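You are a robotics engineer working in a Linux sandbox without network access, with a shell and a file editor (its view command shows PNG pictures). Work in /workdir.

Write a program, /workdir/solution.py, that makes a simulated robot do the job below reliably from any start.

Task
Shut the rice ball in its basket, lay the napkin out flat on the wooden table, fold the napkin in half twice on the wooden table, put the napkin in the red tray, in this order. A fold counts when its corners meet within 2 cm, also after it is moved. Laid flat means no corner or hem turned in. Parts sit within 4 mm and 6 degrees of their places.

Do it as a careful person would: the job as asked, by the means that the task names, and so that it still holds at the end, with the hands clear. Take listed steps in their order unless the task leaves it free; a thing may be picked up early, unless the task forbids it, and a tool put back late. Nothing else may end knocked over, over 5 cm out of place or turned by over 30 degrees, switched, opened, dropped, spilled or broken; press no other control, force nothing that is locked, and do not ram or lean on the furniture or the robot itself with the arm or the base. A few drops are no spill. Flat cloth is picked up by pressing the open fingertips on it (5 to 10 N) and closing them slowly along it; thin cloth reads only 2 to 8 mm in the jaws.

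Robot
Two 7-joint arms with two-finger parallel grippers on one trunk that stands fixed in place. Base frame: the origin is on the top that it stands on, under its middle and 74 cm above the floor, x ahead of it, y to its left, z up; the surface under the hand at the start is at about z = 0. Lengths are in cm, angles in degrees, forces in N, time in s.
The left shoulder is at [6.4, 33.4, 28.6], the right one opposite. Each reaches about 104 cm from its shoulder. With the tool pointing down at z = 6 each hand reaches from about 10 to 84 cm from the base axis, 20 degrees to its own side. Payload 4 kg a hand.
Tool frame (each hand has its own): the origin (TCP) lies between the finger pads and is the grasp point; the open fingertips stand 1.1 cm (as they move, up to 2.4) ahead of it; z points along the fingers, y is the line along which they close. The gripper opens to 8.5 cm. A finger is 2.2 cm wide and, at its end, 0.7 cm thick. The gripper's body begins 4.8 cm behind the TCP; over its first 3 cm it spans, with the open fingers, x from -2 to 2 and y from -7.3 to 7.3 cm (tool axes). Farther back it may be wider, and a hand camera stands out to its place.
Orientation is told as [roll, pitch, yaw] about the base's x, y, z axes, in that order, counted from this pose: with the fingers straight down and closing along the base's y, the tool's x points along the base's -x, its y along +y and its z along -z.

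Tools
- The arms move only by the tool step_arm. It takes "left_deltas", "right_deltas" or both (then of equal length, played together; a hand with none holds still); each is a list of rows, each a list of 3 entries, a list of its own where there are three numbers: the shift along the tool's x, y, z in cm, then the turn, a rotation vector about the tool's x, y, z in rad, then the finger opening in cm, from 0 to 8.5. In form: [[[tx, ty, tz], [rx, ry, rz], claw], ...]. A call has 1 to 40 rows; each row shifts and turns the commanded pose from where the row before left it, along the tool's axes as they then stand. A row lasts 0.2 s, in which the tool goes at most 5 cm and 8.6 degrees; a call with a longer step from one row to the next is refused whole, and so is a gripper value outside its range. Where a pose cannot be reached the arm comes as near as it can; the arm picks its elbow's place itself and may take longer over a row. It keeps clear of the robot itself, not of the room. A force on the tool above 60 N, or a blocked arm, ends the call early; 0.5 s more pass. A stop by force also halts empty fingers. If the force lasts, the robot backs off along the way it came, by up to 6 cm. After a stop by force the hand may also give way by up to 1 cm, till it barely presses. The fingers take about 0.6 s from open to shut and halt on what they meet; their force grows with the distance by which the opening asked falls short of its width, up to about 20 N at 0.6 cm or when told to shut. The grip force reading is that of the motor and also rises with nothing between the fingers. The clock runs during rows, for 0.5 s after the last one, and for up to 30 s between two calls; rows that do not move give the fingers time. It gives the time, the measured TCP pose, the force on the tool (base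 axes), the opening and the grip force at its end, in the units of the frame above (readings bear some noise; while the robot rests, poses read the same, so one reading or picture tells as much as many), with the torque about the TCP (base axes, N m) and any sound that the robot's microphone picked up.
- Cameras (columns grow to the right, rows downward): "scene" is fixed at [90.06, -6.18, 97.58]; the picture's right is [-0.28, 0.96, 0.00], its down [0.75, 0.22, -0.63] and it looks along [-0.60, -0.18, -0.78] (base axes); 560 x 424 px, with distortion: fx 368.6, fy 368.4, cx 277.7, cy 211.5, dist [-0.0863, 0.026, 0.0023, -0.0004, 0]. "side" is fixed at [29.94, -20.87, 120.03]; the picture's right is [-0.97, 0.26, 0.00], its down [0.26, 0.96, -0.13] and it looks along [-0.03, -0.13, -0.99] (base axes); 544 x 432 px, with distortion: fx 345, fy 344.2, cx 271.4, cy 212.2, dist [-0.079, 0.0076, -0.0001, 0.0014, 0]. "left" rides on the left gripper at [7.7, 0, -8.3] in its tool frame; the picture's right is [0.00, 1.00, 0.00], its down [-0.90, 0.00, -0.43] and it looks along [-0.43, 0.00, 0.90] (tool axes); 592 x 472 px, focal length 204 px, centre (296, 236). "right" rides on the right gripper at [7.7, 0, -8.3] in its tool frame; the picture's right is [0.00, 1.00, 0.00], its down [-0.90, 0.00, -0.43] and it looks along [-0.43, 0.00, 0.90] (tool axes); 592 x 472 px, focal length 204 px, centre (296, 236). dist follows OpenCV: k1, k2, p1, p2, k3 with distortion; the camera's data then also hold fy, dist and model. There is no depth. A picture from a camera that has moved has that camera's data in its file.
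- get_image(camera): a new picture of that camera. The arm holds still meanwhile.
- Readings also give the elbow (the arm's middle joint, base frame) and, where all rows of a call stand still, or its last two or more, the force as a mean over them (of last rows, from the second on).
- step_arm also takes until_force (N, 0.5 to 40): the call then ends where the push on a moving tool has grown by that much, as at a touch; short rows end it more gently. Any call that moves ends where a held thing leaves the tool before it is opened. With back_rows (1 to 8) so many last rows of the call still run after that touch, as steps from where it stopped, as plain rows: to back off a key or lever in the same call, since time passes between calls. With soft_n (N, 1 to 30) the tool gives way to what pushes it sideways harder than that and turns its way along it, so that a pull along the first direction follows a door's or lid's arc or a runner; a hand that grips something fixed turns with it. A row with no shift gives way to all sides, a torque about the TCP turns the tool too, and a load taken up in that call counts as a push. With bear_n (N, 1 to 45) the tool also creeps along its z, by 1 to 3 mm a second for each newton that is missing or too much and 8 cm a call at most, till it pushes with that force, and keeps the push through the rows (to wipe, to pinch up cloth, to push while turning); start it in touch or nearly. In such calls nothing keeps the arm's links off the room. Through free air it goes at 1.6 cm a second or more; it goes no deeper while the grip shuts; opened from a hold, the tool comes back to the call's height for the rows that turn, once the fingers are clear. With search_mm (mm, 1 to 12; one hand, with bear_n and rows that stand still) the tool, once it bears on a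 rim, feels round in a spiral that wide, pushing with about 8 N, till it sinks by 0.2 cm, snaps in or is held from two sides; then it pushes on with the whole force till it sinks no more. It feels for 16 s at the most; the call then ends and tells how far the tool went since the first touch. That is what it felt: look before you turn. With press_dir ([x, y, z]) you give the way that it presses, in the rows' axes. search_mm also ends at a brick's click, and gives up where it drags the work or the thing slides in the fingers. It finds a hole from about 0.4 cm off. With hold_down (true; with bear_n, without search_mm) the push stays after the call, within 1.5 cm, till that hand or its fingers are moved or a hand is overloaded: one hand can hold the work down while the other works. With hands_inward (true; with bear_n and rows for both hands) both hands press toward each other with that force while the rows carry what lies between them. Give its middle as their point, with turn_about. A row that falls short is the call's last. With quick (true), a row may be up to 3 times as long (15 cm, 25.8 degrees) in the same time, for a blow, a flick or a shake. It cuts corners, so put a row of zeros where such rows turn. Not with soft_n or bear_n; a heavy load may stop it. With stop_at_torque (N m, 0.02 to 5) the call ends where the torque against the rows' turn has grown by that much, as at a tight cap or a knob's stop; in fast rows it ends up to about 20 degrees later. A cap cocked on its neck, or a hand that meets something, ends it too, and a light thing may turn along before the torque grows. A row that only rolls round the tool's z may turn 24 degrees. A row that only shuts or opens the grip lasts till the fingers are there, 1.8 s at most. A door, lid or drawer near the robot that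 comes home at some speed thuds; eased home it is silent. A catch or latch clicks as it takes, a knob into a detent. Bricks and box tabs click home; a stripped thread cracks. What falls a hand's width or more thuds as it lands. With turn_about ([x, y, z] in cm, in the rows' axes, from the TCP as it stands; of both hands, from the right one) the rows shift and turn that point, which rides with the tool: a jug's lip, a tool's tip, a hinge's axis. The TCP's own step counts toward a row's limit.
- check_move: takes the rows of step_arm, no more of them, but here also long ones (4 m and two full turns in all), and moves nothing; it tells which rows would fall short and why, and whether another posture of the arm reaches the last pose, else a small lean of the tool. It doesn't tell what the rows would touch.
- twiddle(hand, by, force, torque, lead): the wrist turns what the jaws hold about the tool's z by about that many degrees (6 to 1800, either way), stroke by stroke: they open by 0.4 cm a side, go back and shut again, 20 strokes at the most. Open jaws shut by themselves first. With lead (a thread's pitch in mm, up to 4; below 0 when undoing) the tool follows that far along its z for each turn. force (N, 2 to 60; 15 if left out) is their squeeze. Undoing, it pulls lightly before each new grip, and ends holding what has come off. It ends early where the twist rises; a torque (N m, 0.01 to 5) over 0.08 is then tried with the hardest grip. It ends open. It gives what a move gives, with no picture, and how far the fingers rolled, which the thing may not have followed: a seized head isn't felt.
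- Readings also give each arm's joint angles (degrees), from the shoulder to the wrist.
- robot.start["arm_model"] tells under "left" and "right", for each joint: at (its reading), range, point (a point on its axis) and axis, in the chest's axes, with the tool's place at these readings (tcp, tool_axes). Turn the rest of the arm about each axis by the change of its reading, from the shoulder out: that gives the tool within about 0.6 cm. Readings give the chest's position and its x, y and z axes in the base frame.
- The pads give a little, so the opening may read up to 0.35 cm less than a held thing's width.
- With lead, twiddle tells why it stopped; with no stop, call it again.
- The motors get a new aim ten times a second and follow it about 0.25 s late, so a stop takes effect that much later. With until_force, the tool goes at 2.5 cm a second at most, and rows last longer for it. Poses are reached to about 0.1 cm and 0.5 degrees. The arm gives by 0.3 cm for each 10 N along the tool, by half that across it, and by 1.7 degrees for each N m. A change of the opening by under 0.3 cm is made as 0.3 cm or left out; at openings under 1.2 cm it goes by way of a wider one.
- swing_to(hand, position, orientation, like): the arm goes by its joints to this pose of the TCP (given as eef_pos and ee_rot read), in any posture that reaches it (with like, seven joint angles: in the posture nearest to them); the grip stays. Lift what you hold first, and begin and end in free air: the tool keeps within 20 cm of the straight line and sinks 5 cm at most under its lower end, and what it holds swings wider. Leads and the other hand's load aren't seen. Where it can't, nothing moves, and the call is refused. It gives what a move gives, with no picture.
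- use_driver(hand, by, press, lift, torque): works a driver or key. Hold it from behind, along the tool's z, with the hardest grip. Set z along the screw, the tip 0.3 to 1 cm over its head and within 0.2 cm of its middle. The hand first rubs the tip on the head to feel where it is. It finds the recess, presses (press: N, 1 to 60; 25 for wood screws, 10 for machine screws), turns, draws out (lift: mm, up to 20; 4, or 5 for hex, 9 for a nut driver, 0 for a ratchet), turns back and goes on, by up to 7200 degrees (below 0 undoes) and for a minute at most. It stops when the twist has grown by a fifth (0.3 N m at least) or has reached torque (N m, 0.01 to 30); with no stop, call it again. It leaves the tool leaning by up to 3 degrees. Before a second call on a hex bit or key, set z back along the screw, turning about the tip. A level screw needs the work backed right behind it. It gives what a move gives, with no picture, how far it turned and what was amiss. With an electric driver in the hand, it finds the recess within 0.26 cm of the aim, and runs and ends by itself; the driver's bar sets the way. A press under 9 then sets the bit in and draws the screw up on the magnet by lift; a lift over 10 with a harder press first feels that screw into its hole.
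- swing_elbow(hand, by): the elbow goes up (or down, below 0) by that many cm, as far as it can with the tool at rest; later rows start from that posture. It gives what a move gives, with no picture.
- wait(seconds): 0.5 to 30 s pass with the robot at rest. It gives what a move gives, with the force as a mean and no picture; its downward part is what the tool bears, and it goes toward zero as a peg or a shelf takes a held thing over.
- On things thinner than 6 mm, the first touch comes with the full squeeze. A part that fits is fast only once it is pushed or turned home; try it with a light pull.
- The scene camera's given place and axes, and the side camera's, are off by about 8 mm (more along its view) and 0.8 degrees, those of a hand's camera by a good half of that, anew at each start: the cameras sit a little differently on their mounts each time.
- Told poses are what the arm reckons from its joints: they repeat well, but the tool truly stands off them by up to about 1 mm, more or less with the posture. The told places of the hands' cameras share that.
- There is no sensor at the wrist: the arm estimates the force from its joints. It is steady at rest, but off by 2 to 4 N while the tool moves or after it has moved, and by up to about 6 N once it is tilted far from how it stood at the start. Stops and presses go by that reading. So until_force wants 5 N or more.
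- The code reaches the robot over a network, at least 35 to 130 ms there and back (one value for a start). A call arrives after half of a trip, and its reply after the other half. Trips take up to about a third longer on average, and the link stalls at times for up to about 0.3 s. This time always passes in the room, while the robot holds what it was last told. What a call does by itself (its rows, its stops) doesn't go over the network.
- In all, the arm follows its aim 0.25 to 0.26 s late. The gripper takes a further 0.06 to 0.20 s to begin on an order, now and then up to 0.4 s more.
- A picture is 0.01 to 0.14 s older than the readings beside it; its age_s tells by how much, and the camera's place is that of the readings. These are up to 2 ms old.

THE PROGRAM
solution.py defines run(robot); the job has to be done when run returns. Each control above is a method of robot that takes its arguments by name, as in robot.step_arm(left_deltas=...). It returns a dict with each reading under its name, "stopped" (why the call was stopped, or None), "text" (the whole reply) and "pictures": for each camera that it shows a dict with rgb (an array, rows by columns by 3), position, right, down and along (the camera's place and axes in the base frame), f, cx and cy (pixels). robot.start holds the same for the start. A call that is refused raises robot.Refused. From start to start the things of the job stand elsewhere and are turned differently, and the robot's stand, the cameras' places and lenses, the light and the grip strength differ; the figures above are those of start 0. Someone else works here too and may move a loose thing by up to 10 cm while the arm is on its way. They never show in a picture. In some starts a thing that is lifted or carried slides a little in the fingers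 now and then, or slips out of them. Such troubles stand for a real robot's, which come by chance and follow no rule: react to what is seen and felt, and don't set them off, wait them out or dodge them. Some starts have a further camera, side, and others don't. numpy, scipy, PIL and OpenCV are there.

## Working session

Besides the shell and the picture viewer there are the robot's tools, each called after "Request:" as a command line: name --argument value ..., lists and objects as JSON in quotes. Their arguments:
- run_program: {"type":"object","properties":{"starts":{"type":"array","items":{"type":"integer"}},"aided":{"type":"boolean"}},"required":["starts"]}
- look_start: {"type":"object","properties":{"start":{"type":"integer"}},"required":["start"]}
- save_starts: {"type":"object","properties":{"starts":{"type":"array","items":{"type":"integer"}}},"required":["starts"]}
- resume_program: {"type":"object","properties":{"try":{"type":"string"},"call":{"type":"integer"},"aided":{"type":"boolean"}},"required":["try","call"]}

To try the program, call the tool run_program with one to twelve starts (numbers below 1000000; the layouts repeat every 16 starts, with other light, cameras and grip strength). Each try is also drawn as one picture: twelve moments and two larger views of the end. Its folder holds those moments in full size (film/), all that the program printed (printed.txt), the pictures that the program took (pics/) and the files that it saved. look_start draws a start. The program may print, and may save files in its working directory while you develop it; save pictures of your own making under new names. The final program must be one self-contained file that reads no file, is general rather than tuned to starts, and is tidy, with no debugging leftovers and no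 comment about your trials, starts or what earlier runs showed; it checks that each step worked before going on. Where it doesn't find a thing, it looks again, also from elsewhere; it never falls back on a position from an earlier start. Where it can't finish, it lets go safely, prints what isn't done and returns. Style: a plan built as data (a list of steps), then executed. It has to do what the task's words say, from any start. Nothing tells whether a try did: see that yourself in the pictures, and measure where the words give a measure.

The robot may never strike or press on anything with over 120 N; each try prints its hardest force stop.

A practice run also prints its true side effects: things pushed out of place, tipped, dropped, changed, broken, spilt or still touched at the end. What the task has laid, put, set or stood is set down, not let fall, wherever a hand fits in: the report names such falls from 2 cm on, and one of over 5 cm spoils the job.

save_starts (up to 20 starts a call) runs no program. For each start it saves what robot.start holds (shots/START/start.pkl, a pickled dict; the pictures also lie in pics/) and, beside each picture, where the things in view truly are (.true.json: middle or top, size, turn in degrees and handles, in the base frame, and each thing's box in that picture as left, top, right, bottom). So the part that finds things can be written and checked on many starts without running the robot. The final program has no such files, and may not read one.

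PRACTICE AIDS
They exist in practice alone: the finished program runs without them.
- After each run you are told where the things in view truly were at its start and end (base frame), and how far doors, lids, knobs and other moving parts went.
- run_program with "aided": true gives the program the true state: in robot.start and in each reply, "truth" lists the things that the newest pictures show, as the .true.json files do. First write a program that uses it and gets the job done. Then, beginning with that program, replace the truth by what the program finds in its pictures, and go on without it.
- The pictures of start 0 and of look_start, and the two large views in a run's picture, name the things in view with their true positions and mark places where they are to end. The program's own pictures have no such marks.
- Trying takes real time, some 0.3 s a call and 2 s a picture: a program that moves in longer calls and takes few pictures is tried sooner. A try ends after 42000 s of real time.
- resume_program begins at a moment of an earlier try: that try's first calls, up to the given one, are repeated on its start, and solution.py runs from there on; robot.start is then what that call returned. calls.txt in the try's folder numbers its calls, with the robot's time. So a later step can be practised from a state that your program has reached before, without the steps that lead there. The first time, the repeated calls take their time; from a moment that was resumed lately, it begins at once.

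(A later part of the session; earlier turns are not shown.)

```bash
cd /workdir; wc -l src/*; cat src/80_folds.py
```

```text
   90 src/10_geometry.py
  267 src/20_rig.py
  155 src/30_views.py
  122 src/32_things_view.py
   93 src/35_cloth_view.py
  125 src/36_weave_view.py
  148 src/50_cloth_hands.py
  149 src/60_job.py
  183 src/65_basket.py
  301 src/70_flatten.py
  354 src/80_folds.py
   64 src/90_plan.py
 2051 total


# ---------------------------------------------------------------- folding the napkin and putting it away

FOLD_LINE = -10.5        # the y at which the folded napkin is to lie
OVERHANG = 2.6           # how far it stands out over the table's edge to be taken
EDGE_ROOM = 1.5          # how far beyond that edge the middle of the fingertips is then
HOLD = 2.3               # how far in they reach from the side of the once folded napkin, the strip
STACK_HOLD = 3.2         # and from the side of the twice folded napkin

# The second fold: the share of the way gone, the fingertips' height, the hands' roll, and their slant.
TURN_UP = ((0.02, 2.8, 15.0, 60.0), (0.16, 7.3, 45.0, 63.0), (0.33, 10.0, 70.0, 66.0), (0.5, 10.5, 92.0, 66.0),
           (0.67, 9.7, 115.0, 66.0))
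TURN_DOWN = ((0.85, 6.5, 145.0, 58.0), (0.97, 2.6, 170.0, 47.0), (1.0, 1.1, 180.0, 44.0))

# Into the tray: how far the fingertips are ahead of their first or last place, their height, roll and slant.
LIFT_OFF = ((-0.5, 3.0, 15.0, 60.0), (-5.0, 10.0, 45.0, 58.0), (-12.0, 16.0, 60.0, 55.0), (-16.0, 20.5, 70.0, 52.0))
LAY_DOWN = ((-18.5, 20.0, 70.0, 52.0), (-17.0, 16.5, 70.0, 52.0), (-13.5, 13.8, 60.0, 50.0), (-7.5, 9.0, 40.0, 46.0),
            (-1.8, 3.8, 12.0, 42.0), (0.0, 1.9, 0.0, 40.0))


def measures(cloth, lengths, widths):
    """Whether the outline is a quadrangle with its sides along x and along y within these ranges."""
    if cloth is None:
        return False
    rear, front = cloth.ends()
    along, across = np.linalg.norm(front - rear, axis=1), [dist(*rear), dist(*front)]
    log('   SIDES', along, np.array(across), 'fill %.3f' % (cloth.area / np.mean(along) / np.mean(across))); mismatch('')  #DEV
    return (lengths[0] < min(along) and max(along) < lengths[1] and widths[0] < min(across) and max(across) < widths[1]
            and 0.93 < cloth.area / np.mean(along) / np.mean(across) < 1.13)


def pinch_middle_line(job, hung):
    """Pinches up both ends of the line that is to be the crease; tells whether both pinches sit on it."""
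    rig, grips = job.rig, {}
    ends = Weave(job.cloth).middle_line(2.0)
    line = heading(ends[1] - ends[0])
    for hand, end in zip(HANDS, ends):
        later = [hung + (-SIDE[hand] * NAPKIN / 2, gone) for gone in (0.0, -NAPKIN * 0.7)]
        grips[hand] = rig.reachable(hand, end, 0.0, rig.pick_yaw(hand, end, line, -line, later))
    if not hover(rig, grips, FINE.opening):
        return False
    for hand in HANDS:
        at = rig.pose(hand)
        offset = crease_offset(rig.picture(hand), at, 0.0)
        log('   HOVER', hand, offset)  #DEV
        grips[hand] = at.shifted(offset).at_height(grips[hand].p[2])
    pinch(rig, grips, FINE)
    errors = [np.linalg.norm(crease_offset(rig.picture(h), rig.pose(h), 1.6)) for h in HANDS]
    log('   ERR', np.array(errors) * 10)  #DEV
    if max(errors) < 0.4 and all(EMPTY < rig.gap(h) < 0.6 for h in HANDS):
        return True
    rig.fingers(HANDS, [3.0])
    rig.rise(HANDS, 4.0)
    aside = toward(line - 90.0)
    stroke(rig, {h: g.tips[:2] + 12.0 * aside for h, g in grips.items()}, 3.0 * aside)
    return False


def fold_once(job):
    """Lifts the napkin by its middle line, so that the halves hang together, and lays it down to the right."""
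    rig, run = job.rig, 24.0
    hung = np.array([job.work_place[0], FOLD_LINE - NAPKIN / 4 + 1.0 + run])
    for _ in range(4):
        if pinch_middle_line(job, hung):
            break
        cloth = job.view_cloth(job.cloth.middle, 46.0, 26.0)
        if cloth is None or cloth.area < 0.9 * NAPKIN ** 2 or len(Weave(cloth).marks) < 70:
            return False
    else:
        return False
    pair, height = Pair(rig), (NAPKIN - FINE.opening) / 2 + 2.4
    pair.hang(pair.middle, height, pair.line, pair.width + 0.3)
    pair.sweep([pair.poses(pair.middle + (hung - pair.middle) * share, height, pair.line * (1 - share))
                for share in np.linspace(0.2, 1.0, 5)], 3.0)
    for hand in HANDS:
        rig.raise_elbow(hand)
    rig.wait(1.0)
    pair.lay(-1, run, 0.4, speed=2.2)
    rig.fingers(HANDS, [1.5])
    rig.sweep({h: [rig.pose(h).shifted((0.0, -ahead), up) for ahead, up in ((1.5, 1.5), (3.0, 5.0), (3.0, 12.0))]
               for h in HANDS}, 2.5, gap=2.5)
    stack('strip')  #DEV
    if not measures(view_folded(job, np.array([hung[0], FOLD_LINE])), (33.5, 36.9), (16.0, 18.6)):
        return False
    rear, front = job.cloth.ends()
    job.lengths = np.linalg.norm(front - rear, axis=1)
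    return corner_shows(job, front[0], (1, 1), -8.0)


def view_folded(job, centre):
    """Looks at the folded napkin, and measures the table's edge beside it."""
    cloth = job.view_cloth(centre, 32.0, 25.0, 0.2, yaw=270.0)
    if cloth:
        beside = np.r_[cloth.outline[:, 1].min() - np.arange(1.5, 6.0, 0.2), cloth.outline[:, 1].max() + np.arange(1.5, 6.0, 0.2)]
        job.table = job.table._replace(front=front_edge(cloth.view.picture, job.table, beside))
        log('   MARK edge', job.table.front - TRUTH.get('wooden table', {}).get('top', [0])[0] - 39.85)  #DEV
    return cloth


def sides_of(job):
    """By hand, the rear end of each side of the folded napkin and its front end, even if that overhangs."""
    cloth, sides = job.cloth, {}
    for hand, length, rear, front in zip(HANDS, job.lengths, *cloth.ends()):
        along, aside = ((cloth.outline - rear) @ way for way in (unit(front - rear), left_of(unit(front - rear))))
        near_front = (abs(aside) < 2.0) & (abs(along - dist(rear, front) + 2.5) < 1.5)
        way = unit(np.median(cloth.outline[near_front], axis=0) - rear) if near_front.any() else unit(front - rear)
        sides[hand] = rear, rear + way * length
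    return sides


def slide_to_edge(job):
    """Strokes the strip along its crease, till its front end stands out over the table's edge."""
    for _ in range(4):
        if not measures(job.cloth, (29.0, 36.9), (16.0, 18.8)):
            return False
        (_, hem_front), (rear, front) = sides_of(job).values()
        way, shift = unit(front - rear), job.table.front + OVERHANG - hem_front[0]
        log('   MARK shift', float(shift), hem_front, front)  #DEV
        if not -1.5 < front[0] - hem_front[0] < 3.0:
            return False
        if abs(shift) < 0.4:
            return True
        inside, slack = 1.2 * left_of(way), 0.3 * np.sign(shift)
        stroke(job.rig, {"left": rear + 8.0 * way + inside, "right": front - 7.5 * way + inside}, np.array([shift + slack, 0.0]))
        view_folded(job, np.array([job.table.front + OVERHANG - NAPKIN / 2, job.cloth.middle[1]]))
    return False


def flank_pose(rig, hand, xy, height, way, roll, slant):
    """Fingertips at xy, slanting in from the hand's side of a strip that runs along way, and rolled about themselves.

    They point a little toward the strip's middle, which keeps the knuckles off the table's edge.
    """
    arm, side = rig.arms[hand], SIDE[hand]
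    for back in np.arange(12.0 * np.cos(np.radians(roll)), 40.0, 2.0):
        turned = heading(way) - side * back
        at = pose(xy, height, turned - side * roll, toward(turned - side * 90.0) * slant)
        at = at._replace(p=at.p - at.axes[:, 2] * SHUT_TIP)
        if dist(arm.elbow(at)[0], arm.shoulder) > 26.0:
            break
    return at


class Flanks:
    """Both hands at the sides of the napkin's overhanging end, which they take by its faces."""

    def __init__(self, job, hold):
        self.rig, self.sides, self.attitude = job.rig, sides_of(job), None
        self.way = unit(sum(front - rear for rear, front in self.sides.values()))
        self.out = {h: SIDE[h] * left_of(self.way) for h in HANDS}
        self.spots = {h: front - self.way * (front[0] - job.table.front - EDGE_ROOM) - self.out[h] * hold
                      for h, (_, front) in self.sides.items()}

    def follow(self, stations, speed=1.5, **options):
        """Moves through stations, each of which gives the fingertips' places by hand, their height, roll and slant."""
        self.attitude = stations[-1][2:]
        return self.rig.sweep({h: [flank_pose(self.rig, h, spots[h], height, self.way, roll, slant)
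                                   for spots, height, roll, slant in stations] for h in HANDS}, speed, **options)

    def beside(self, spots, ahead, aside):
        return {h: spot + self.way * ahead + self.out[h] * aside for h, spot in spots.items()}

    def take(self):
        """Closes the jaws on both corners; if that fails, it leaves the hands clear of the cloth."""
        rig = self.rig
        way_in = [(self.beside(self.spots, ahead, aside), -1.3, 0.0, 60.0) for ahead, aside in ((1.0, 4.5), (0.0, 2.8), (0.0, -1.0))]
        if not rig.travel_all({h: flank_pose(rig, h, way_in[0][0][h], 9.0, self.way, 0.0, 60.0) for h in HANDS}, gap=6.0):
            return False
        for hand in HANDS:
            rig.tuck_elbow(hand)
        stack('slid'); log('   MARK abs', own())  #DEV
        if self.follow(way_in, 2.0, until_force=10.0):
            rig.fingers(HANDS, np.linspace(5.3, 1.8, 6), {h: np.r_[self.way * 0.2 + self.out[h], 1.3] for h in HANDS})
            rig.fingers(HANDS, [1.2, 0.0, 0.0])
            log('   PINCH', [rig.gap(h) for h in HANDS]); log('   MARK abs', own()); rel(rig, 'held')  #DEV
            if holding(rig, HANDS):
                return True
        self.release()
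        return False

    def release(self):
        """Opens the jaws a little and draws them out to the sides."""
        rig = self.rig
        stack('down'); rel(rig, 'down')  #DEV
        spots, height = {h: rig.pose(h).tips[:2] for h in HANDS}, max(rig.pose(h).tips[2] for h in HANDS) + 0.5
        way_out = [(self.beside(spots, 0.0, aside), height + up, *self.attitude)
                   for aside, up in ((0.0, 0.0), (3.8, 0.0), (5.0, 3.0), (5.0, 10.0))]
        self.follow(way_out[:1], 0.3, gap=max(2.0, *rig.asked.values()))
        self.follow(way_out[1:])
        stack('free'); log('   MARK abs', own())  #DEV


def fold_again(job):
    """Takes both overhanging corners of the strip by their faces and turns them over onto the rear corners.

    The lower half may be dragged along on the way, so each hand looks at it before it comes down.
    """
    flanks, before = Flanks(job, HOLD), job.cloth.view.picture
    if not flanks.take():
        view_folded(job, job.cloth.middle)
        return False
    way, rears = flanks.way, {h: rear for h, (rear, _) in flanks.sides.items()}
    goals = {h: rear + way * ((front - flanks.spots[h]) @ way - 0.15) - flanks.out[h] * (HOLD - 0.35 * (h == "left"))
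             for h, (rear, front) in flanks.sides.items()}

    def turn_over(path):
        flanks.follow([({h: spot + (goals[h] - spot) * share for h, spot in flanks.spots.items()}, *rest) for share, *rest in path])

    turn_over(TURN_UP)
    for hand, place in flanks.beside(rears, 7.5, -3.0).items():
        goals[hand] += way * drift(before, job.rig.picture(hand), place, way)
    log('   GOAL', *[np.r_[(goals[h] - rears[h]) @ way, (flanks.sides[h][1] - flanks.spots[h]) @ way + EDGE_ROOM] for h in HANDS])  #DEV
    turn_over(TURN_DOWN)
    flanks.release()
    job.places["napkin"], job.phase = np.mean(list(goals.values()), axis=0) + way * NAPKIN / 4, -job.phase
    return True


def is_square(cloth):
    """Whether the top layer shows five by five blue checks in one lattice, but for those that lie in a crease."""
    marks = Weave(cloth).marks if cloth else []
    log('   SQUARE', len(marks))  #DEV
    return len(marks) >= 18 and np.ptp(marks, axis=0).max() < 9 * CHECK


def lies_square(job):
    """Whether the napkin lies on the table as a square of a quarter of its size."""
    for shift in (0.0, 2.0):
        cloth = job.view_cloth(job.places["napkin"] + (shift, 0.0), 30.0, 22.0, 0.4)
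        if measures(cloth, (15.8, 18.8), (15.8, 18.8)) and is_square(cloth):
            return True
    return False


def check_folds(job):
    """Whether the corners meet: no layer stands out, and the top one is not turned in, or can be brushed out."""
    for brushed in (False, True):
        if not lies_square(job):
            break
        weave = Weave(job.cloth)
        low, high = np.percentile(weave.on_cloth(job.cloth.outline), [12, 88], axis=0)
        outer = np.array([low[0], high[1]])
        tip = weave.on_table(corner_near(job, outer))
        log('   MARK size', high - low, 'peek', corner_near(job, outer) - outer)  #DEV
        if any(high - low > (18.5, 19.1)) or dist(weave.on_table(outer), tip) > 1.7:
            break
        if corner_shows(job, tip, (-1, 1)):
            return True
        if not brushed:
            brush(job, tip, unit(tip - job.cloth.middle))
    return False


def shove(job, side, facing, overhang):
    """Presses the wide open fingertips on the folded napkin, and draws one side to the table's edge, to face forward."""
    rig, turn = job.rig, -heading(facing)
    spot, goal = side - 6.5 * facing, np.array([job.table.front + overhang - 6.5, FOLD_LINE])
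    grip = tip_pose(spot, 0.4, rig.pick_yaw("right", spot, -turn, turn, [goal]))
    hover(rig, {"right": grip}, 8.2)
    force = 4.0 + touch_down(rig, {"right": grip}, 8.2)["right"]
    rig.fingers(["right"], [8.2] * 6, bear_n=force)
    at = rig.pose("right")
    rig.play(rig.rows({"right": [at.shifted(goal - spot)._replace(yaw=at.yaw + turn)]}, 1.0), bear_n=force)
    rig.rise(["right"], 6.0)
    job.places["napkin"] = goal - (NAPKIN / 4 - 6.5, 0.0)
    stack('shoved')  #DEV


def turn_square(job):
    """Turns the folded napkin's open side to the front."""
    rear, front = job.cloth.ends()
    job.lengths = [(dist(*rear) + dist(*front)) / 2] * 2
    shove(job, (rear[0] + front[0]) / 2, left_of(unit(front[0] - rear[0])), -1.5)
    return lies_square(job)


def square_to_edge(job):
    """Slides the folded napkin till its open side stands out over the table's edge."""
    for _ in range(5):
        if not measures(view_folded(job, job.places["napkin"]), (13.0, 19.0), (15.5, 19.0)):
            return False
        (_, left), (_, right) = sides_of(job).values()
        side, facing = (left + right) / 2, left_of(unit(right - left))
        log('   MARK side', side - (job.table.front + OVERHANG, FOLD_LINE), heading(facing))  #DEV
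        if abs(side[0] - job.table.front - OVERHANG) < 0.4 and abs(side[1] - FOLD_LINE) < 2.0 and abs(heading(facing)) < 3.0:
            return True
        shove(job, side, facing, OVERHANG)
    return False


def bring_tray(job):
    """Slides the tray behind the napkin, which lies at the table's edge."""
    return slide_tray(job, Tray(np.array([job.table.front - 29.0, 0.0]), 0.0), 1.2)


def take_square(job):
    """Takes the folded napkin by its open side, so that its corners are held together; gives the hands, or None."""
    for _ in range(3):
        if not square_to_edge(job):
            break
        flanks = Flanks(job, STACK_HOLD)
        if flanks.take():
            return flanks
    return None


def put_in_tray(job):
    flanks = take_square(job)
    if flanks is None:
        return False
    here = np.mean(list(flanks.spots.values()), axis=0)
    there = job.tray.middle + flanks.way * (NAPKIN / 4 - 1.0)

    def stations(origin, path):
        return [({h: spot - here + origin + flanks.way * ahead for h, spot in flanks.spots.items()}, *rest) for ahead, *rest in path]

    flanks.follow(stations(here, LIFT_OFF) + stations(there, LAY_DOWN[:1]), 2.0)
    job.rig.wait(1.0)
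    stack('hung'); log('   MARK held', [job.rig.gap(h) for h in HANDS])  #DEV
    flanks.follow(stations(there, LAY_DOWN[1:]), 1.5)
    flanks.release()
    stack('tray')  #DEV
    return lies_in_tray(job)


def lies_in_tray(job):
    for shift, yaw in ((0.0, None), (3.0, 180.0), (-3.0, 270.0)):
        cloth = job.view_cloth(job.tray.middle + (shift, 0.0), 30.0, 22.0, TRAY_FLOOR + 0.3, yaw=yaw, beside_tray=False)
        if is_square(cloth) and job.tray.covers(Weave(cloth).places, -1.0).all():
            return True
    return False


def clear_tray(job):
    """Takes the napkin back to the table, if an attempt that failed has left it on the tray."""
    rig = job.rig
    if job.layings == 0:
        return True
    job.rest("right")
    cloth = job.view_cloth(job.tray.middle - (0.0, 8.0), 44.0, 28.0, 0.5, "left", beside_tray=False)
    job.cloth = None
    if cloth is None or not job.tray.covers(cloth.outline, 1.0).any():
        return True
    off_rim = job.tray.covers(cloth.view.grid, -4.0) | ~job.tray.covers(cloth.view.grid, 4.0)
    spot = cloth.view.grid.reshape(-1, 2)[(cloth.depth * off_rim).argmax()]
    floor = TRAY_FLOOR if job.tray.covers(spot) else 0.0
    grip = {"left": rig.reachable("left", spot, floor + 0.4, rig.free_yaw("left", spot))}
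    if hover(rig, grip, DEEP.opening, 6.0) and pinch(rig, grip, DEEP):
        path = ((spot, 34.0), (job.work_place + (0.0, 8.0), 34.0), (job.work_place - (0.0, 12.0), 2.0))
        rig.go("left", *[tip_pose(place, height, grip["left"].yaw) for place, height in path], speed=3.0)
        job.places["napkin"] = job.work_place
    let_go(rig, ["left"])
    return False
```

```bash
cd /workdir; cat dev/e42.py; echo ------; cat dev/t43.py; echo -----; cat dev/bv.sh dev/build.sh; cat dev/full.py
```

```text
def cp(rig,hand,xy,height,way,rise,kink):
    side=SIDE[hand]; turned=heading(way)-side*12.0
    base=pose(xy,height,turned,toward(turned-side*90.0)*60.0)
    turn=Rotation.from_rotvec(np.r_[left_of(way),0]*-rise,degrees=True)*Rotation.from_rotvec(np.r_[way,0]*side*(kink-30),degrees=True)*Rotation.from_matrix(base.axes@TOOL_DOWN)
    down=turn.apply([0.0,0.0,-1.0]); lean=unit(down[:2])*np.degrees(np.arccos(np.clip(-down[2],-1.0,1.0)))
    level=Rotation.from_rotvec([lean[1],-lean[0],0.0],degrees=True).inv()*turn
    at=Pose(np.r_[xy,height]-down*SHUT_TIP,heading(level.apply([1,0,0])),lean)
    w,e=rig.arms[hand].elbow(at); log('   WAY',hand,at.tips,'wrist',w,'d %.1f'%dist(w,rig.arms[hand].shoulder),'cam',at.camera,'yaw %.0f slant %.0f'%(at.yaw,np.linalg.norm(lean)),'room %.0f'%rig.arms[hand].wrist_room(rig.arms[hand].unwind(at)))
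    return at
def run(robot):
    job=resumed(robot); rig=job.rig; rig.asked={h:0.0 for h in HANDS}
    spots={h:rig.pose(h).tips[:2] for h in HANDS}
    way=toward(np.mean([wrap(rig.pose(h).yaw) for h in HANDS])); out={h:SIDE[h]*left_of(way) for h in HANDS}
    here=np.mean(list(spots.values()),axis=0); there=job.tray.middle+way*(NAPKIN/4-1.0)+V.get('off',(0,0))
    def shot(tag,pic=True):
        stack(tag); log('   MARK abs',own())
        if V.get('shot') and pic: rig.picture('left'); rig.picture('right')
    def P(h,origin,path): return [cp(rig,h,spots[h]-here+origin+way*a+out[h]*(o-V['slack']),z,way,r,k) for a,o,z,r,k in path]
    def go(speed,*parts,**kw):
        if not rig.sweep({h:sum((P(h,*p) for p in parts),[]) for h in HANDS},speed,**kw) and rig.state['stopped']: raise Failed('stop')
    go(2.0,(here,V['lift']),(there,V['lay'][:1])); rig.wait(1.0); shot('hung')
    go(1.5,(there,V['lay'][1:4])); shot('half')
    go(1.5,(there,V['lay'][4:])); shot('down')
    go(0.3,(there,V['out'][:1]),gap=V['gap']); shot('open',0)
    go(1.0,(there,V['out'][1:])); rig.wait(1.5); shot('free')
------
import sys
__name__='x'; exec(open('/workdir/dev/ik.py').read()); exec(open('/workdir/dev/var.py').read())
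def log(*a): print(*[np.round(x,1) if isinstance(x,np.ndarray) else x for x in a])
exec(open('/workdir/dev/e42.py').read())
S=json.load(open('/workdir/runs/081_start207/p002_left.json'))['state']; rig=type('R',(),dict(arms=arms)); way=np.array([1.,0])
for h in HANDS:
    q=np.array(S[h+'_joint angles']); s=np.array([0,SIDE[h]*5.6])
    ps=[cp(rig,h,o+s+way*a+[0,SIDE[h]*d],z,way,r,k) for o,path in ((np.array([58,-10.5]),((0,0,0.3,0,30),)+V['lift']),(np.array([35.1,0])+V['off'],V['lay']+V['out'])) for a,d,z,r,k in path]
    ps=[arms[h].unwind(p) for p in ps]
    e,q1=follow(arms[h],ik(arms[h],q,ps[0]),ps); print(e.round().T,q1.round())
-----
#!/bin/bash
# bv.sh experiment "dict args"
cd /workdir; echo "V=dict($2)" > dev/var.py; dev/build.sh dev/var.py $1
#!/bin/bash
# build.sh [experiment files]: src parts + dev hooks + experiment
cd /workdir; cat src/*.py dev/hooks.py dev/draw.py dev/mnt.py "$@" > solution.py; python3 -m py_compile solution.py && python3 -m pyflakes solution.py 2>/dev/null | head
def verdict(job,step,worked):
    if step.act is lay_out and not worked and job.layings>=V.get('most',7): raise Failed('dev: enough layings')
    if step.act in (check_folds,put_in_tray) and V.get('once'): return True
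    return worked
```

```bash
cd /workdir; cat src/10_geometry.py src/20_rig.py src/60_job.py src/90_plan.py
```

```text
from collections import namedtuple

import cv2
import numpy as np
from scipy.ndimage import gaussian_filter1d, maximum_filter1d
from scipy.optimize import least_squares
from scipy.spatial.transform import Rotation

# ---------------------------------------------------------------- geometry

HANDS = ("left", "right")
SIDE = {"left": 1, "right": -1}
OTHER = {"left": "right", "right": "left"}
TOOL_DOWN = np.diag([-1.0, 1.0, -1.0])
CAMERA_ON_TOOL = np.array([7.7, 0.0, -8.3])
WRIST_TO_TCP = 31.0
SHUT_TIP = 2.45          # how far the shut fingertips stand ahead of the TCP
FINGER_WIDTH = 2.2
FINGER_THICKNESS = 0.7
FINGERTIP_EDGES = np.array([[-1.1, 0.0, 1.1], [0.96, 0.0, 1.1]])     # of the open jaws, far from the camera and near it


class Failed(Exception):
    """A step cannot be finished."""


def unit(v):
    v = np.asarray(v, float)
    return v / (np.linalg.norm(v) + 1e-12)


def dist(a, b):
    return float(np.linalg.norm(np.asarray(a, float) - np.asarray(b, float)))


def heading(v):
    return float(np.degrees(np.arctan2(v[1], v[0])))


def toward(degrees):
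    return np.array([np.cos(np.radians(degrees)), np.sin(np.radians(degrees))])


def left_of(v):
    return np.array([-v[1], v[0]])


def cross(a, b):
    return a[..., 0] * b[..., 1] - a[..., 1] * b[..., 0]


def wrap(angle, period=360.0):
    return (angle + period / 2) % period - period / 2


class Pose(namedtuple("Pose", "p yaw lean")):
    """TCP place, heading, and the fingers' lean as a level vector in degrees."""

    @property
    def tilt(self):
        return Rotation.from_rotvec([self.lean[1], -self.lean[0], 0.0], degrees=True)

    @property
    def axes(self):
        return (self.tilt * Rotation.from_euler("z", self.yaw, degrees=True)).as_matrix() @ TOOL_DOWN

    @property
    def camera(self):
        return self.p + self.axes @ CAMERA_ON_TOOL

    @property
    def tips(self):
        return self.p + self.axes[:, 2] * SHUT_TIP

    def shifted(self, xy=(0.0, 0.0), z=0.0):
        return self._replace(p=self.p + np.r_[xy, z])

    def at_height(self, z):
        return self._replace(p=np.r_[self.p[:2], z])


def pose(xy, z, yaw, lean=(0.0, 0.0)):
    return Pose(np.r_[np.asarray(xy, float)[:2], z], float(yaw), np.asarray(lean, float))


def tip_pose(xy, height, yaw, lean=(0.0, 0.0)):
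    """The pose that has the shut fingertips over xy, that high above the table."""
    at = pose(xy, height, yaw, lean)
    edge = FINGER_WIDTH / 2 * abs(at.axes[2, 0]) + FINGER_THICKNESS * abs(at.axes[2, 1])
    return at._replace(p=at.p - at.axes[:, 2] * SHUT_TIP + [0.0, 0.0, edge])


# ---------------------------------------------------------------- the arms

class Arm:
    """Kinematics of one arm, from the model that the robot reports."""

    def __init__(self, start, hand):
        model = start["arm_model"][hand]
        origin, frame = np.array(start["chest position"]), np.array(start["chest axes"])
        self.zero = np.array(model["at"], float)
        self.points = origin + np.array(model["point"]) @ frame
        self.axes = np.array([unit(a) for a in np.array(model["axis"]) @ frame])
        self.tcp = origin + np.array(model["tcp"]) @ frame
        self.tool = (np.array(model["tool_axes"]) @ frame).T
        self.base = self.points[0, :2]
        self.shoulder = np.r_[self.base, self.points[1, 2]]

    def forward(self, joints):
        turn, shift = np.eye(3), np.zeros(3)
        steps = Rotation.from_rotvec(self.axes * (joints - self.zero)[:, None], degrees=True)
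        for step, point in zip(steps.as_matrix(), self.points):
            shift = shift + turn @ (point - step @ point)
            turn = turn @ step
        return turn @ self.tcp + shift, turn @ self.tool

    def bearing(self, p):
        return heading(np.asarray(p)[:2] - self.base)

    def elbow(self, at):
        """The wrist's and the elbow's place for a pose, with the elbow straight above the line to the wrist."""
        wrist = at.p - at.axes[:, 2] * WRIST_TO_TCP
        out = wrist - self.shoulder
        far, upper, fore = np.linalg.norm(out), dist(*self.points[[1, 3]]), dist(*self.points[[3, 5]])
        rise = np.arcsin(out[2] / far) + np.arccos(np.clip((upper ** 2 + far ** 2 - fore ** 2) / (2 * upper * far), -1, 1))
        return wrist, self.shoulder + upper * np.r_[unit(out[:2]) * np.cos(rise), np.sin(rise)]

    def stop(self, at):
        """The heading at which the last joint would stand at its stop."""
        wrist, elbow = self.elbow(at)
        out = unit(wrist[:2] - self.base)
        forearm = np.r_[out * max((wrist - elbow)[:2] @ out, 10.0), wrist[2] - elbow[2]]
        return heading(out) + wrap(heading(at.tilt.inv().apply(forearm)) - heading(out))

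    def unwind(self, at):
        """The same pose, its heading counted within the range of the last joint."""
        stop = self.stop(at)
        return at._replace(yaw=stop + (at.yaw - stop) % 360.0)

    def wrist_room(self, at):
        """Degrees left before the last joint's stop; the heading is taken as it is counted."""
        return 175.0 - abs(at.yaw - self.stop(at) - 180.0)

    def cramped(self, at):
        """Whether the wrist is too near the shoulder, or the elbow swings out toward the walls behind and on the left."""
        wrist, elbow = self.elbow(at)
        reach = (elbow - self.shoulder)[:2] @ unit(wrist[:2] - self.base)
        return dist(wrist, self.shoulder) < 25.5 or reach < -9.0 or elbow[1] > abs(self.base[1]) + 1.5

    def posture(self, at, near, swivel):
        """Joint angles for a pose, near the given ones, with the third joint at that swivel."""
        goal = at.axes

        def miss(free):
            p, axes = self.forward(np.insert(free, 2, swivel))
            return np.r_[p - at.p, 20.0 * Rotation.from_matrix(axes @ goal.T).as_rotvec()]

        return np.insert(least_squares(miss, np.delete(near, 2), max_nfev=30).x, 2, swivel)

    def upright_posture(self, at):
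        """Joint angles for a pose with the elbow straight above the line to the hand."""
        at, sense = self.unwind(at), self.axes[0, 2]
        near = [sense * self.bearing(at.p), 25.0, 0.0, 95.0, 0.0, 60.0, sense * (at.yaw - self.stop(at) - 180.0)]
        return self.posture(at, near, 0.0)


class Rig:
    """Moves the hands through poses in the base frame and keeps the last readings."""

    def __init__(self, robot):
        self.robot = robot
        self.state = robot.start
        self.arms = {h: Arm(robot.start, h) for h in HANDS}
        self.asked = {h: min(8.5, self.gap(h)) if self.gap(h) > 1.0 else 0.0 for h in HANDS}
        self.mounts = {h: np.zeros(3) for h in HANDS}

    def gap(self, hand):
        return self.state[hand + "_finger_gap"]

    def force(self, hand):
        return np.array(self.state.get(hand + "_mean force", self.state[hand + "_force"]))

    def pose(self, hand):
        turn = Rotation.from_euler("xyz", self.state[hand + "_ee_rot"], degrees=True)
        down = turn.apply([0.0, 0.0, -1.0])
        lean = unit(down[:2]) * np.degrees(np.arccos(np.clip(-down[2], -1.0, 1.0)))
        level = Rotation.from_rotvec([lean[1], -lean[0], 0.0], degrees=True).inv() * turn
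        at = Pose(np.array(self.state[hand + "_eef_pos"], float), heading(level.apply([1, 0, 0])), lean)
        arm = self.arms[hand]
        counted = arm.stop(at) + 180.0 + arm.axes[0, 2] * self.state[hand + "_joint angles"][6]
        return at._replace(yaw=counted + wrap(at.yaw - counted))

    def picture(self, camera):
        picture = self.robot.get_image(camera=camera)["pictures"][camera]
        if camera not in HANDS: return picture  #DEV
        return dict(remounted(picture, self.mounts[camera]), gap=self.gap(camera))

    def wait(self, seconds):
        self.state = self.robot.wait(seconds=seconds)

    def play(self, rows, **options):
        """Runs rows for one or both hands; tells whether they ran without a stop."""
        count = len(next(iter(rows.values())))
        for i in range(0, count, 40):
            part = {h + "_deltas": r[i:i + 40] for h, r in rows.items()}
            self.state = self.robot.step_arm(**part, **options)
            if self.state["stopped"]:
                return False
        return True

    def fingers(self, hands, gaps, drifts=None, **options):
        """Steps the fingers through the given openings; a hand with a drift moves that far in step with them."""
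        rows = {}
        for hand in hands:
            shares = np.diff([self.asked[hand], *gaps]) / (gaps[-1] - self.asked[hand] or 1.0)
            shift = np.r_[(drifts or {}).get(hand, np.zeros(2)), 0.0][:3] @ self.pose(hand).axes
            rows[hand] = [[(share * shift).tolist(), [0.0] * 3, float(gap)] for share, gap in zip(shares, gaps)]
            self.asked[hand] = float(gaps[-1])
        return self.play(rows, **options)

    def rows(self, ways, speed):
        """Rows along waypoints, in step for all hands given and eased at both ends."""
        knots = {h: np.array([np.r_[w.p, w.yaw, w.lean] for w in [self.pose(h), *map(self.arms[h].unwind, way)]])
                 for h, way in ways.items()}
        legs = 1e-3
        for k in knots.values():
            d = np.diff(k, axis=0)
            shift = np.linalg.norm(d[:, :3], axis=1) / speed
            coupling = np.sqrt(1.0 + np.radians(np.linalg.norm(k[:, 4:], axis=1).max()) / 2)
            turn = np.linalg.norm(d[:, 3:], axis=1) * coupling / 8.3
            legs = np.maximum(legs, np.maximum(shift, turn))
        marks = np.r_[0.0, np.cumsum(legs)]
        count = 1
        while True:
            pace = np.minimum(np.minimum(np.arange(count), np.arange(count)[::-1]) + 1, 3) / 3.0
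            if pace.sum() >= marks[-1]:
                break
            count += 1
        along = np.r_[0.0, np.cumsum(pace)] / pace.sum() * marks[-1]
        rows = {}
        for hand, k in knots.items():
            line = np.array([np.interp(along, marks, column) for column in k.T]).T
            poses = [Pose(v[:3], v[3], v[4:]) for v in line]
            rows[hand] = [[(a.axes.T @ (b.p - a.p)).tolist(),
                           Rotation.from_matrix(a.axes.T @ b.axes).as_rotvec().tolist(),
                           self.asked[hand]] for a, b in zip(poses, poses[1:])]
        return rows

    def arrived(self, hand, goal):
        now = self.pose(hand)
        return dist(now.p, goal.p) < 1.0 and np.trace(now.axes.T @ goal.axes) > 2.99

    def sweep(self, ways, speed=4.0, gap=None, **options):
        """Moves through waypoints (speed in cm a row); tells whether the hands arrived."""
        if gap is not None:
            self.asked.update({h: float(gap) for h in ways})
        self.play(self.rows(ways, speed), **options)
        return all(self.arrived(h, way[-1]) for h, way in ways.items())

    def go(self, hand, *way, **options):
        return self.sweep({hand: way}, **options)

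    def elbow_sag(self, hand):
        """How far the elbow stands off the upright plane through shoulder and wrist."""
        arm, now = self.arms[hand], self.pose(hand)
        out = unit((now.p - now.axes[:, 2] * WRIST_TO_TCP)[:2] - arm.base)
        return abs(cross(out, np.array(self.state[hand + "_elbow"][:2]) - arm.base))

    def raise_elbow(self, hand):
        if self.elbow_sag(hand) > 7.0:
            self.state = self.robot.swing_elbow(hand=hand, by=20.0)

    def swing(self, hand, at, joints):
        """Takes the arm by its joints to a pose in that posture; tells whether it could."""
        turn = Rotation.from_matrix(at.axes @ TOOL_DOWN).as_euler("xyz", degrees=True)
        try:
            self.state = self.robot.swing_to(hand=hand, position=at.p.tolist(), orientation=turn.tolist(), like=joints.tolist())
        except self.robot.Refused:
            return False
        return True

    def tuck_elbow(self, hand):
        """Swivels the elbow inward, ahead of a move that lets it drift outward."""
        at = self.pose(hand)
        self.swing(hand, at, self.arms[hand].posture(at, self.state[hand + "_joint angles"], 20.0))

    def plain_way(self, hand, goal):
        """Whether the hand can go straight to the pose with no risk of the elbow drifting aside."""
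        arm, now = self.arms[hand], self.pose(hand)
        swing = wrap(arm.bearing(goal.p) - arm.bearing(now.p))
        return abs(swing) < 60.0 and abs(goal.yaw - now.yaw - swing) < 100.0 and self.elbow_sag(hand) < 8.0

    def travel(self, hand, goal, gap=None, over=14.0):
        """Takes an empty hand to a pose through free air, with its elbow upright."""
        arm, now = self.arms[hand], self.pose(hand)
        goal = arm.unwind(goal)
        top = goal.at_height(max(goal.p[2], over))
        way = [now.at_height(over)] if now.p[2] < over - 1.0 else []
        if not self.plain_way(hand, goal):
            if way:
                self.go(hand, *way)
            way = []
            if not self.swing(hand, top, arm.upright_posture(top)):
                self.raise_elbow(hand)
        return self.go(hand, *way, top, goal, speed=4.8, gap=gap)

    def travel_all(self, goals, gap=None, over=10.0):
        """Takes empty hands to their poses: together where the way is plain, else one after the other."""
        goals = {h: self.arms[h].unwind(g) for h, g in goals.items()}
        if len(goals) > 1 and all(self.plain_way(h, g) for h, g in goals.items()):
            ways = {h: [at.at_height(max(over, at.p[2])) for at in (self.pose(h), g)] + [g] for h, g in goals.items()}
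            if self.sweep(ways, 4.8, gap=gap):
                return True
        order = sorted(goals, key=lambda h: -min(dist(self.pose(other).p[:2], goals[h].p[:2]) for other in HANDS if other != h))
        late = [h for h in order if not self.travel(h, goals[h], gap=gap, over=over)]
        return all([self.travel(h, goals[h], gap=gap, over=over) for h in late])

    def rise(self, hands, by=9.0):
        self.sweep({h: [self.pose(h).shifted(z=by)] for h in hands})

    def pick_yaw(self, hand, xy, yaw, turn=0.0, later=()):
        """The heading or its opposite, whichever leaves the wrist room, also after a turn at the later places."""
        arm, now = self.arms[hand], self.pose(hand).yaw

        def worth(choice):
            first = arm.unwind(pose(xy, 5.0, choice))
            rooms = [arm.wrist_room(at) for at in [first] + [pose(place, 5.0, first.yaw + turn) for place in later]]
            return min(*rooms, 45.0) - 0.05 * abs(first.yaw - now), first.yaw

        return max(worth(yaw), worth(yaw + 180.0))[1]

    def reachable(self, hand, xy, height, yaw, level=True):
        """A fingertip pose that leans, if need be, to keep the wrist off the arm's own column.

        With level, it leans only so that both open fingertips stay equally high; else the fingers point backward.
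        """
        arm = self.arms[hand]
        way = toward(yaw) * np.sign((arm.base - np.asarray(xy)[:2]) @ toward(yaw)) if level else toward(180.0)
        for lean in range(0, 31, 2):
            at = tip_pose(xy, height, yaw, way * lean)
            if not arm.cramped(at):
                break
        return at

    def free_yaw(self, hand, xy, multiple=1):
        """The heading nearest to the present one that leaves the wrist room over xy."""
        arm, now = self.arms[hand], self.pose(hand).yaw
        free = [yaw for yaw in range(-180, 541, multiple) if arm.wrist_room(pose(xy, 5.0, yaw)) > 35.0]
        return min(free, key=lambda yaw: abs(yaw - now))

    def look_pose(self, hand, xy, height, yaw=None, lean=3.0):
        """The pose that has the hand's camera at that height over xy, or as little beyond it as the arm needs."""
        arm, yaw = self.arms[hand], self.free_yaw(hand, xy) if yaw is None else yaw
        at = pose(xy, height, yaw, -lean * toward(yaw))
        at = at._replace(p=at.p - at.axes @ CAMERA_ON_TOOL)
        further = [at.shifted(step * unit(xy - arm.base + (5.0, 0.0))) for step in range(25)]
        return next((at for at in further if not arm.cramped(at)), further[0])


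# ---------------------------------------------------------------- looking about

class Job:
    """The robot, and what it has found out about the things on the table."""

    def __init__(self, robot):
        self.rig = Rig(robot)
        self.table = self.tray = self.tray_home = self.cloth = self.lengths = self.phase = None
        self.places = {}
        self.layings, self.spare_turns = 0, 4

    def picture_over(self, hand, xy, height, yaw=None, lean=5.0):
        self.rig.travel(hand, self.rig.look_pose(hand, xy, height, yaw, lean))
        return self.rig.picture(hand)

    def rest_pose(self, hand):
        """A place at the hand's own side, out of the other's way and view."""
        xy = (37.0, 27.0 if hand == "left" else -36.0)
        return pose(xy, 24.0, self.rig.free_yaw(hand, xy))

    def rest(self, hand):
        if dist(self.rig.pose(hand).p, self.rest_pose(hand).p) > 2.0:
            self.rig.travel(hand, self.rest_pose(hand))

    def lookouts(self):
        """Spots from above which, taken together, the right hand's camera sees the table; the nearest first."""
        front, right = self.table.front, self.table.right
        spots = [(front - 13.0, right + 26.0), (front - 38.0, right + 18.0), (front - 20.0, right + 55.0),
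                 (front - 20.0, right + 88.0)]
        return sorted(np.array(spots), key=lambda spot: dist(spot, self.rig.pose("right").p[:2]))

    def cloth_in(self, picture, centre, half, z=0.1, beside_tray=True, least=60.0):
        view = TopView(picture, centre, half, z)
        allowed = self.table.holds(view.grid, -0.1)
        for arm in self.rig.arms.values():
            allowed &= np.linalg.norm(view.grid - arm.base, axis=-1) > 7.0
        tray = self.tray.covers(view.grid, 0.7)
        cloth = Cloth.find(view, allowed & ~tray if beside_tray else allowed, least, tray)
        show(cloth)  #DEV
        return cloth

    def view_cloth(self, centre, height, half, z=0.1, hand="right", yaw=None, **options):
        """Looks down on the napkin with one hand's camera, the other hand being out of the way."""
        rig = self.rig
        above = rig.look_pose(hand, centre, height, rig.free_yaw(hand, centre, 90) if yaw is None else yaw)
        rig.travel_all({OTHER[hand]: self.rest_pose(OTHER[hand]), hand: above})
        self.cloth = self.cloth_in(rig.picture(hand), centre, half, z, **options)
        if self.cloth:
            self.places["napkin"] = self.cloth.middle
        return self.cloth

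    def cloth_below(self, hand, z=0.1):
        """The part of the napkin around the place that the hand hovers over."""
        return self.cloth_in(self.rig.picture(hand), self.rig.pose(hand).tips, 11.0, z, least=12.0)

    def has_room(self, spot):
        """Whether the open jaws can be pressed on the table there."""
        return bool(self.table.holds(spot, -0.3) and spot[1] > self.table.right + 9.0 and not self.tray.covers(spot, 4.0)
                    and all(dist(spot, arm.base) > 13.0 for arm in self.rig.arms.values())
                    and dist(spot, self.places.get("basket", (np.inf, 0.0))) > 12.0)

    @property
    def tray_place(self):
        """Where the tray stands while the napkin is worked on: in front of the left arm."""
        return np.array([self.table.front - 19.0, min(27.5, self.table.left - TRAY / 2 - 2.0)])

    @property
    def work_place(self):
        """The middle of the clear part of the table, where the napkin is laid out."""
        return np.array([self.table.front - 20.5, self.tray_place[1] - 34.5])


def calibrate(rig, hand):
    """Finds how the hand's camera sits on its mount, from two pictures that agree."""
    found, spot = [], rig.arms[hand].base + (26.0, -8.0)
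    for shift, z in ((0.0, 13.0), (3.0, 15.0), (0.0, 18.0), (6.0, 17.0), (3.0, 22.0)):
        rig.travel(hand, pose(spot + (shift, 0.0), z, 90.0), gap=8.5)
        error = mount_error(rig.picture(hand), rig.pose(hand), rig.gap(hand))
        log('   CAL', hand, None if error is None else np.round(error * 10))  #DEV
        if error is not None:
            agreeing = [e for e in found if dist(e, error) < 0.15]
            if agreeing:
                rig.mounts[hand] += (agreeing[0] + error) / 2
                return
            found.append(error)
    if found:
        rig.mounts[hand] += np.median(found, axis=0)


def look_about(job):
    """Calibrates both hand cameras and finds the table's edges and the tray."""
    for hand in HANDS:
        calibrate(job.rig, hand)
    for spot, height in (((40.0, 18.0), 46.0), ((44.0, 20.0), 38.0), ((40.0, 8.0), 50.0), ((46.0, 14.0), 42.0)):
        picture = job.picture_over("left", spot, height, 180.0)
        job.table = job.table or find_table(picture)
        job.tray = job.table and find_tray(picture, job.table, spot, 40.0)
        log('   TABLE', job.table and np.array(job.table) - TRUTH.get('wooden table', {}).get('top', [0, 0])[:2] - [39.85, 69.5])  #DEV
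        if job.tray:
            return True
    return False


# ---------------------------------------------------------------- the tray

def look_at_tray(job):
    last = job.tray.middle
    for shift, height in (((2.0, -6.0), 38.0), ((4.0, -10.0), 46.0), ((4.0, -20.0), 46.0), ((10.0, -2.0), 46.0)):
        spot = np.maximum(np.minimum(last + shift, (50.0, job.table.left - 20.0)), (36.0, -12.0))
        tray = find_tray(job.picture_over("left", spot, height, 180.0), job.table, last, 32.0)
        log('   TRAY', tray and tray.middle, tray and tray.turn, TRUTH.get('red tray', {}).get('centre'), TRUTH.get('red tray', {}).get('yaw'))  #DEV
        if tray:
            job.tray = tray
            return tray
    raise Failed("the tray is not to be seen")


def slide_tray(job, goal, within):
    """Takes the tray by its rim and slides it along the table, till it is seen to stand at the goal."""
    rig = job.rig
    if rig.pose("right").p[1] > -34.0:
        job.rest("right")
    for attempt in range(5):
        tray = look_at_tray(job)
        turn = wrap(goal.turn - tray.turn, 90.0)
        if dist(tray.middle, goal.middle) < within and abs(turn) < 4.0:
            return True
        if attempt < 4 and rig.travel("left", tray.rim_pose(6.5), gap=3.2, over=10.0):
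            if rig.go("left", tray.rim_pose(3.4), speed=2.5, until_force=12.0):
                rig.fingers(["left"], [0.0, 0.0])
                if rig.gap("left") > 0.15:
                    job.tray_home = job.tray_home or tray
                    halfway = (min(tray.middle[0], goal.middle[0]), (tray.middle[1] + goal.middle[1]) / 2)
                    way = Tray(np.array(halfway), tray.turn + turn / 2), Tray(goal.middle, tray.turn + turn)
                    rig.go("left", *[at.rim_pose(3.4) for at in way], speed=3.0)
                    job.tray = goal
                rig.fingers(["left"], [2.5])
            rig.rise(["left"])
    return False


def make_room(job):
    return slide_tray(job, Tray(job.tray_place, 0.0), 1.5)


def return_tray(job):
    return job.tray_home is None or slide_tray(job, job.tray_home, 1.5)


# ---------------------------------------------------------------- the plan

# A step's act tells whether it was seen to work. If not, the plan goes back to the step named
# as back, or tries the same one again, unless the step has failed as often as it may.
Step = namedtuple("Step", "name act tries back", defaults=[None])

CLEAR_TRAY = "see that the tray is empty"
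LAY_OUT = "lay the napkin out flat"
TO_EDGE = "slide the napkin's end over the table's edge"
CHECK_FOLDS = "check both folds"
PLAN = [
    Step("find the table's edges and the tray", look_about, 2),
    Step("put the rice ball in the basket", put_ball_in_basket, 6),
    Step("put the lid on the basket", shut_basket, 6),
    Step(CLEAR_TRAY, clear_tray, 6),
    Step("slide the tray aside", make_room, 2),
    Step(LAY_OUT, lay_out, 24),
    Step("see that the corner that will be on top lies flat", choose_top_corner, 5, LAY_OUT),
    Step("fold the napkin in half", fold_once, 4, LAY_OUT),
    Step(TO_EDGE, slide_to_edge, 4, LAY_OUT),
    Step("fold the napkin in half again", fold_again, 5, TO_EDGE),
    Step(CHECK_FOLDS, check_folds, 4, CLEAR_TRAY),
    Step("turn the napkin's open side to the front", turn_square, 4, CLEAR_TRAY),
    Step("slide that side over the table's edge", square_to_edge, 4, CLEAR_TRAY),
    Step("bring the tray", bring_tray, 2),
    Step("put the napkin in the tray", put_in_tray, 5, CLEAR_TRAY),
    Step("slide the tray back", return_tray, 2),
]


def withdraw(job):
    """Sets down whatever is held, returns the tray and takes both hands clear."""
    rig = job.rig
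    if rig.gap("right") > max(1.5, rig.asked["right"] + 0.05):
        set_down(rig, "right")
    drop_cloth(rig)
    return_tray(job)


def run(robot):
    robot = Spy(robot); log('LAYOUT', layout() if 'rice basket' in TRUTH else None)  #DEV
    job, names = Job(robot), [step.name for step in PLAN]
    left, index = [step.tries for step in PLAN], 0
    try:
        while index < len(PLAN):
            step = PLAN[index]
            worked = step.act(job)
            log('STEP', step.act.__name__, worked, 't=%.0f' % job.rig.state['time_s'], 'call', robot.n); worked = verdict(job, step, worked)  #DEV
            left[index] -= not worked
            if not left[index]:
                raise Failed("no try is left")
            index = index + 1 if worked else names.index(step.back or step.name)
        print("Done.")
    except (Failed, robot.Refused) as trouble:
        print("Not done (%s): %s." % (trouble, "; ".join(names[index:])))
        log('FAILED', trouble)  #DEV
        try:
            withdraw(job)
        except (Failed, robot.Refused) as trouble:
            print("The tray is not back in its place (%s)." % trouble)
    job.rig.travel_all({hand: job.rest_pose(hand) for hand in HANDS})
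    log('END', 't=%.0f' % job.rig.state['time_s'], 'real', _time.time() - robot.t0)  #DEV
```

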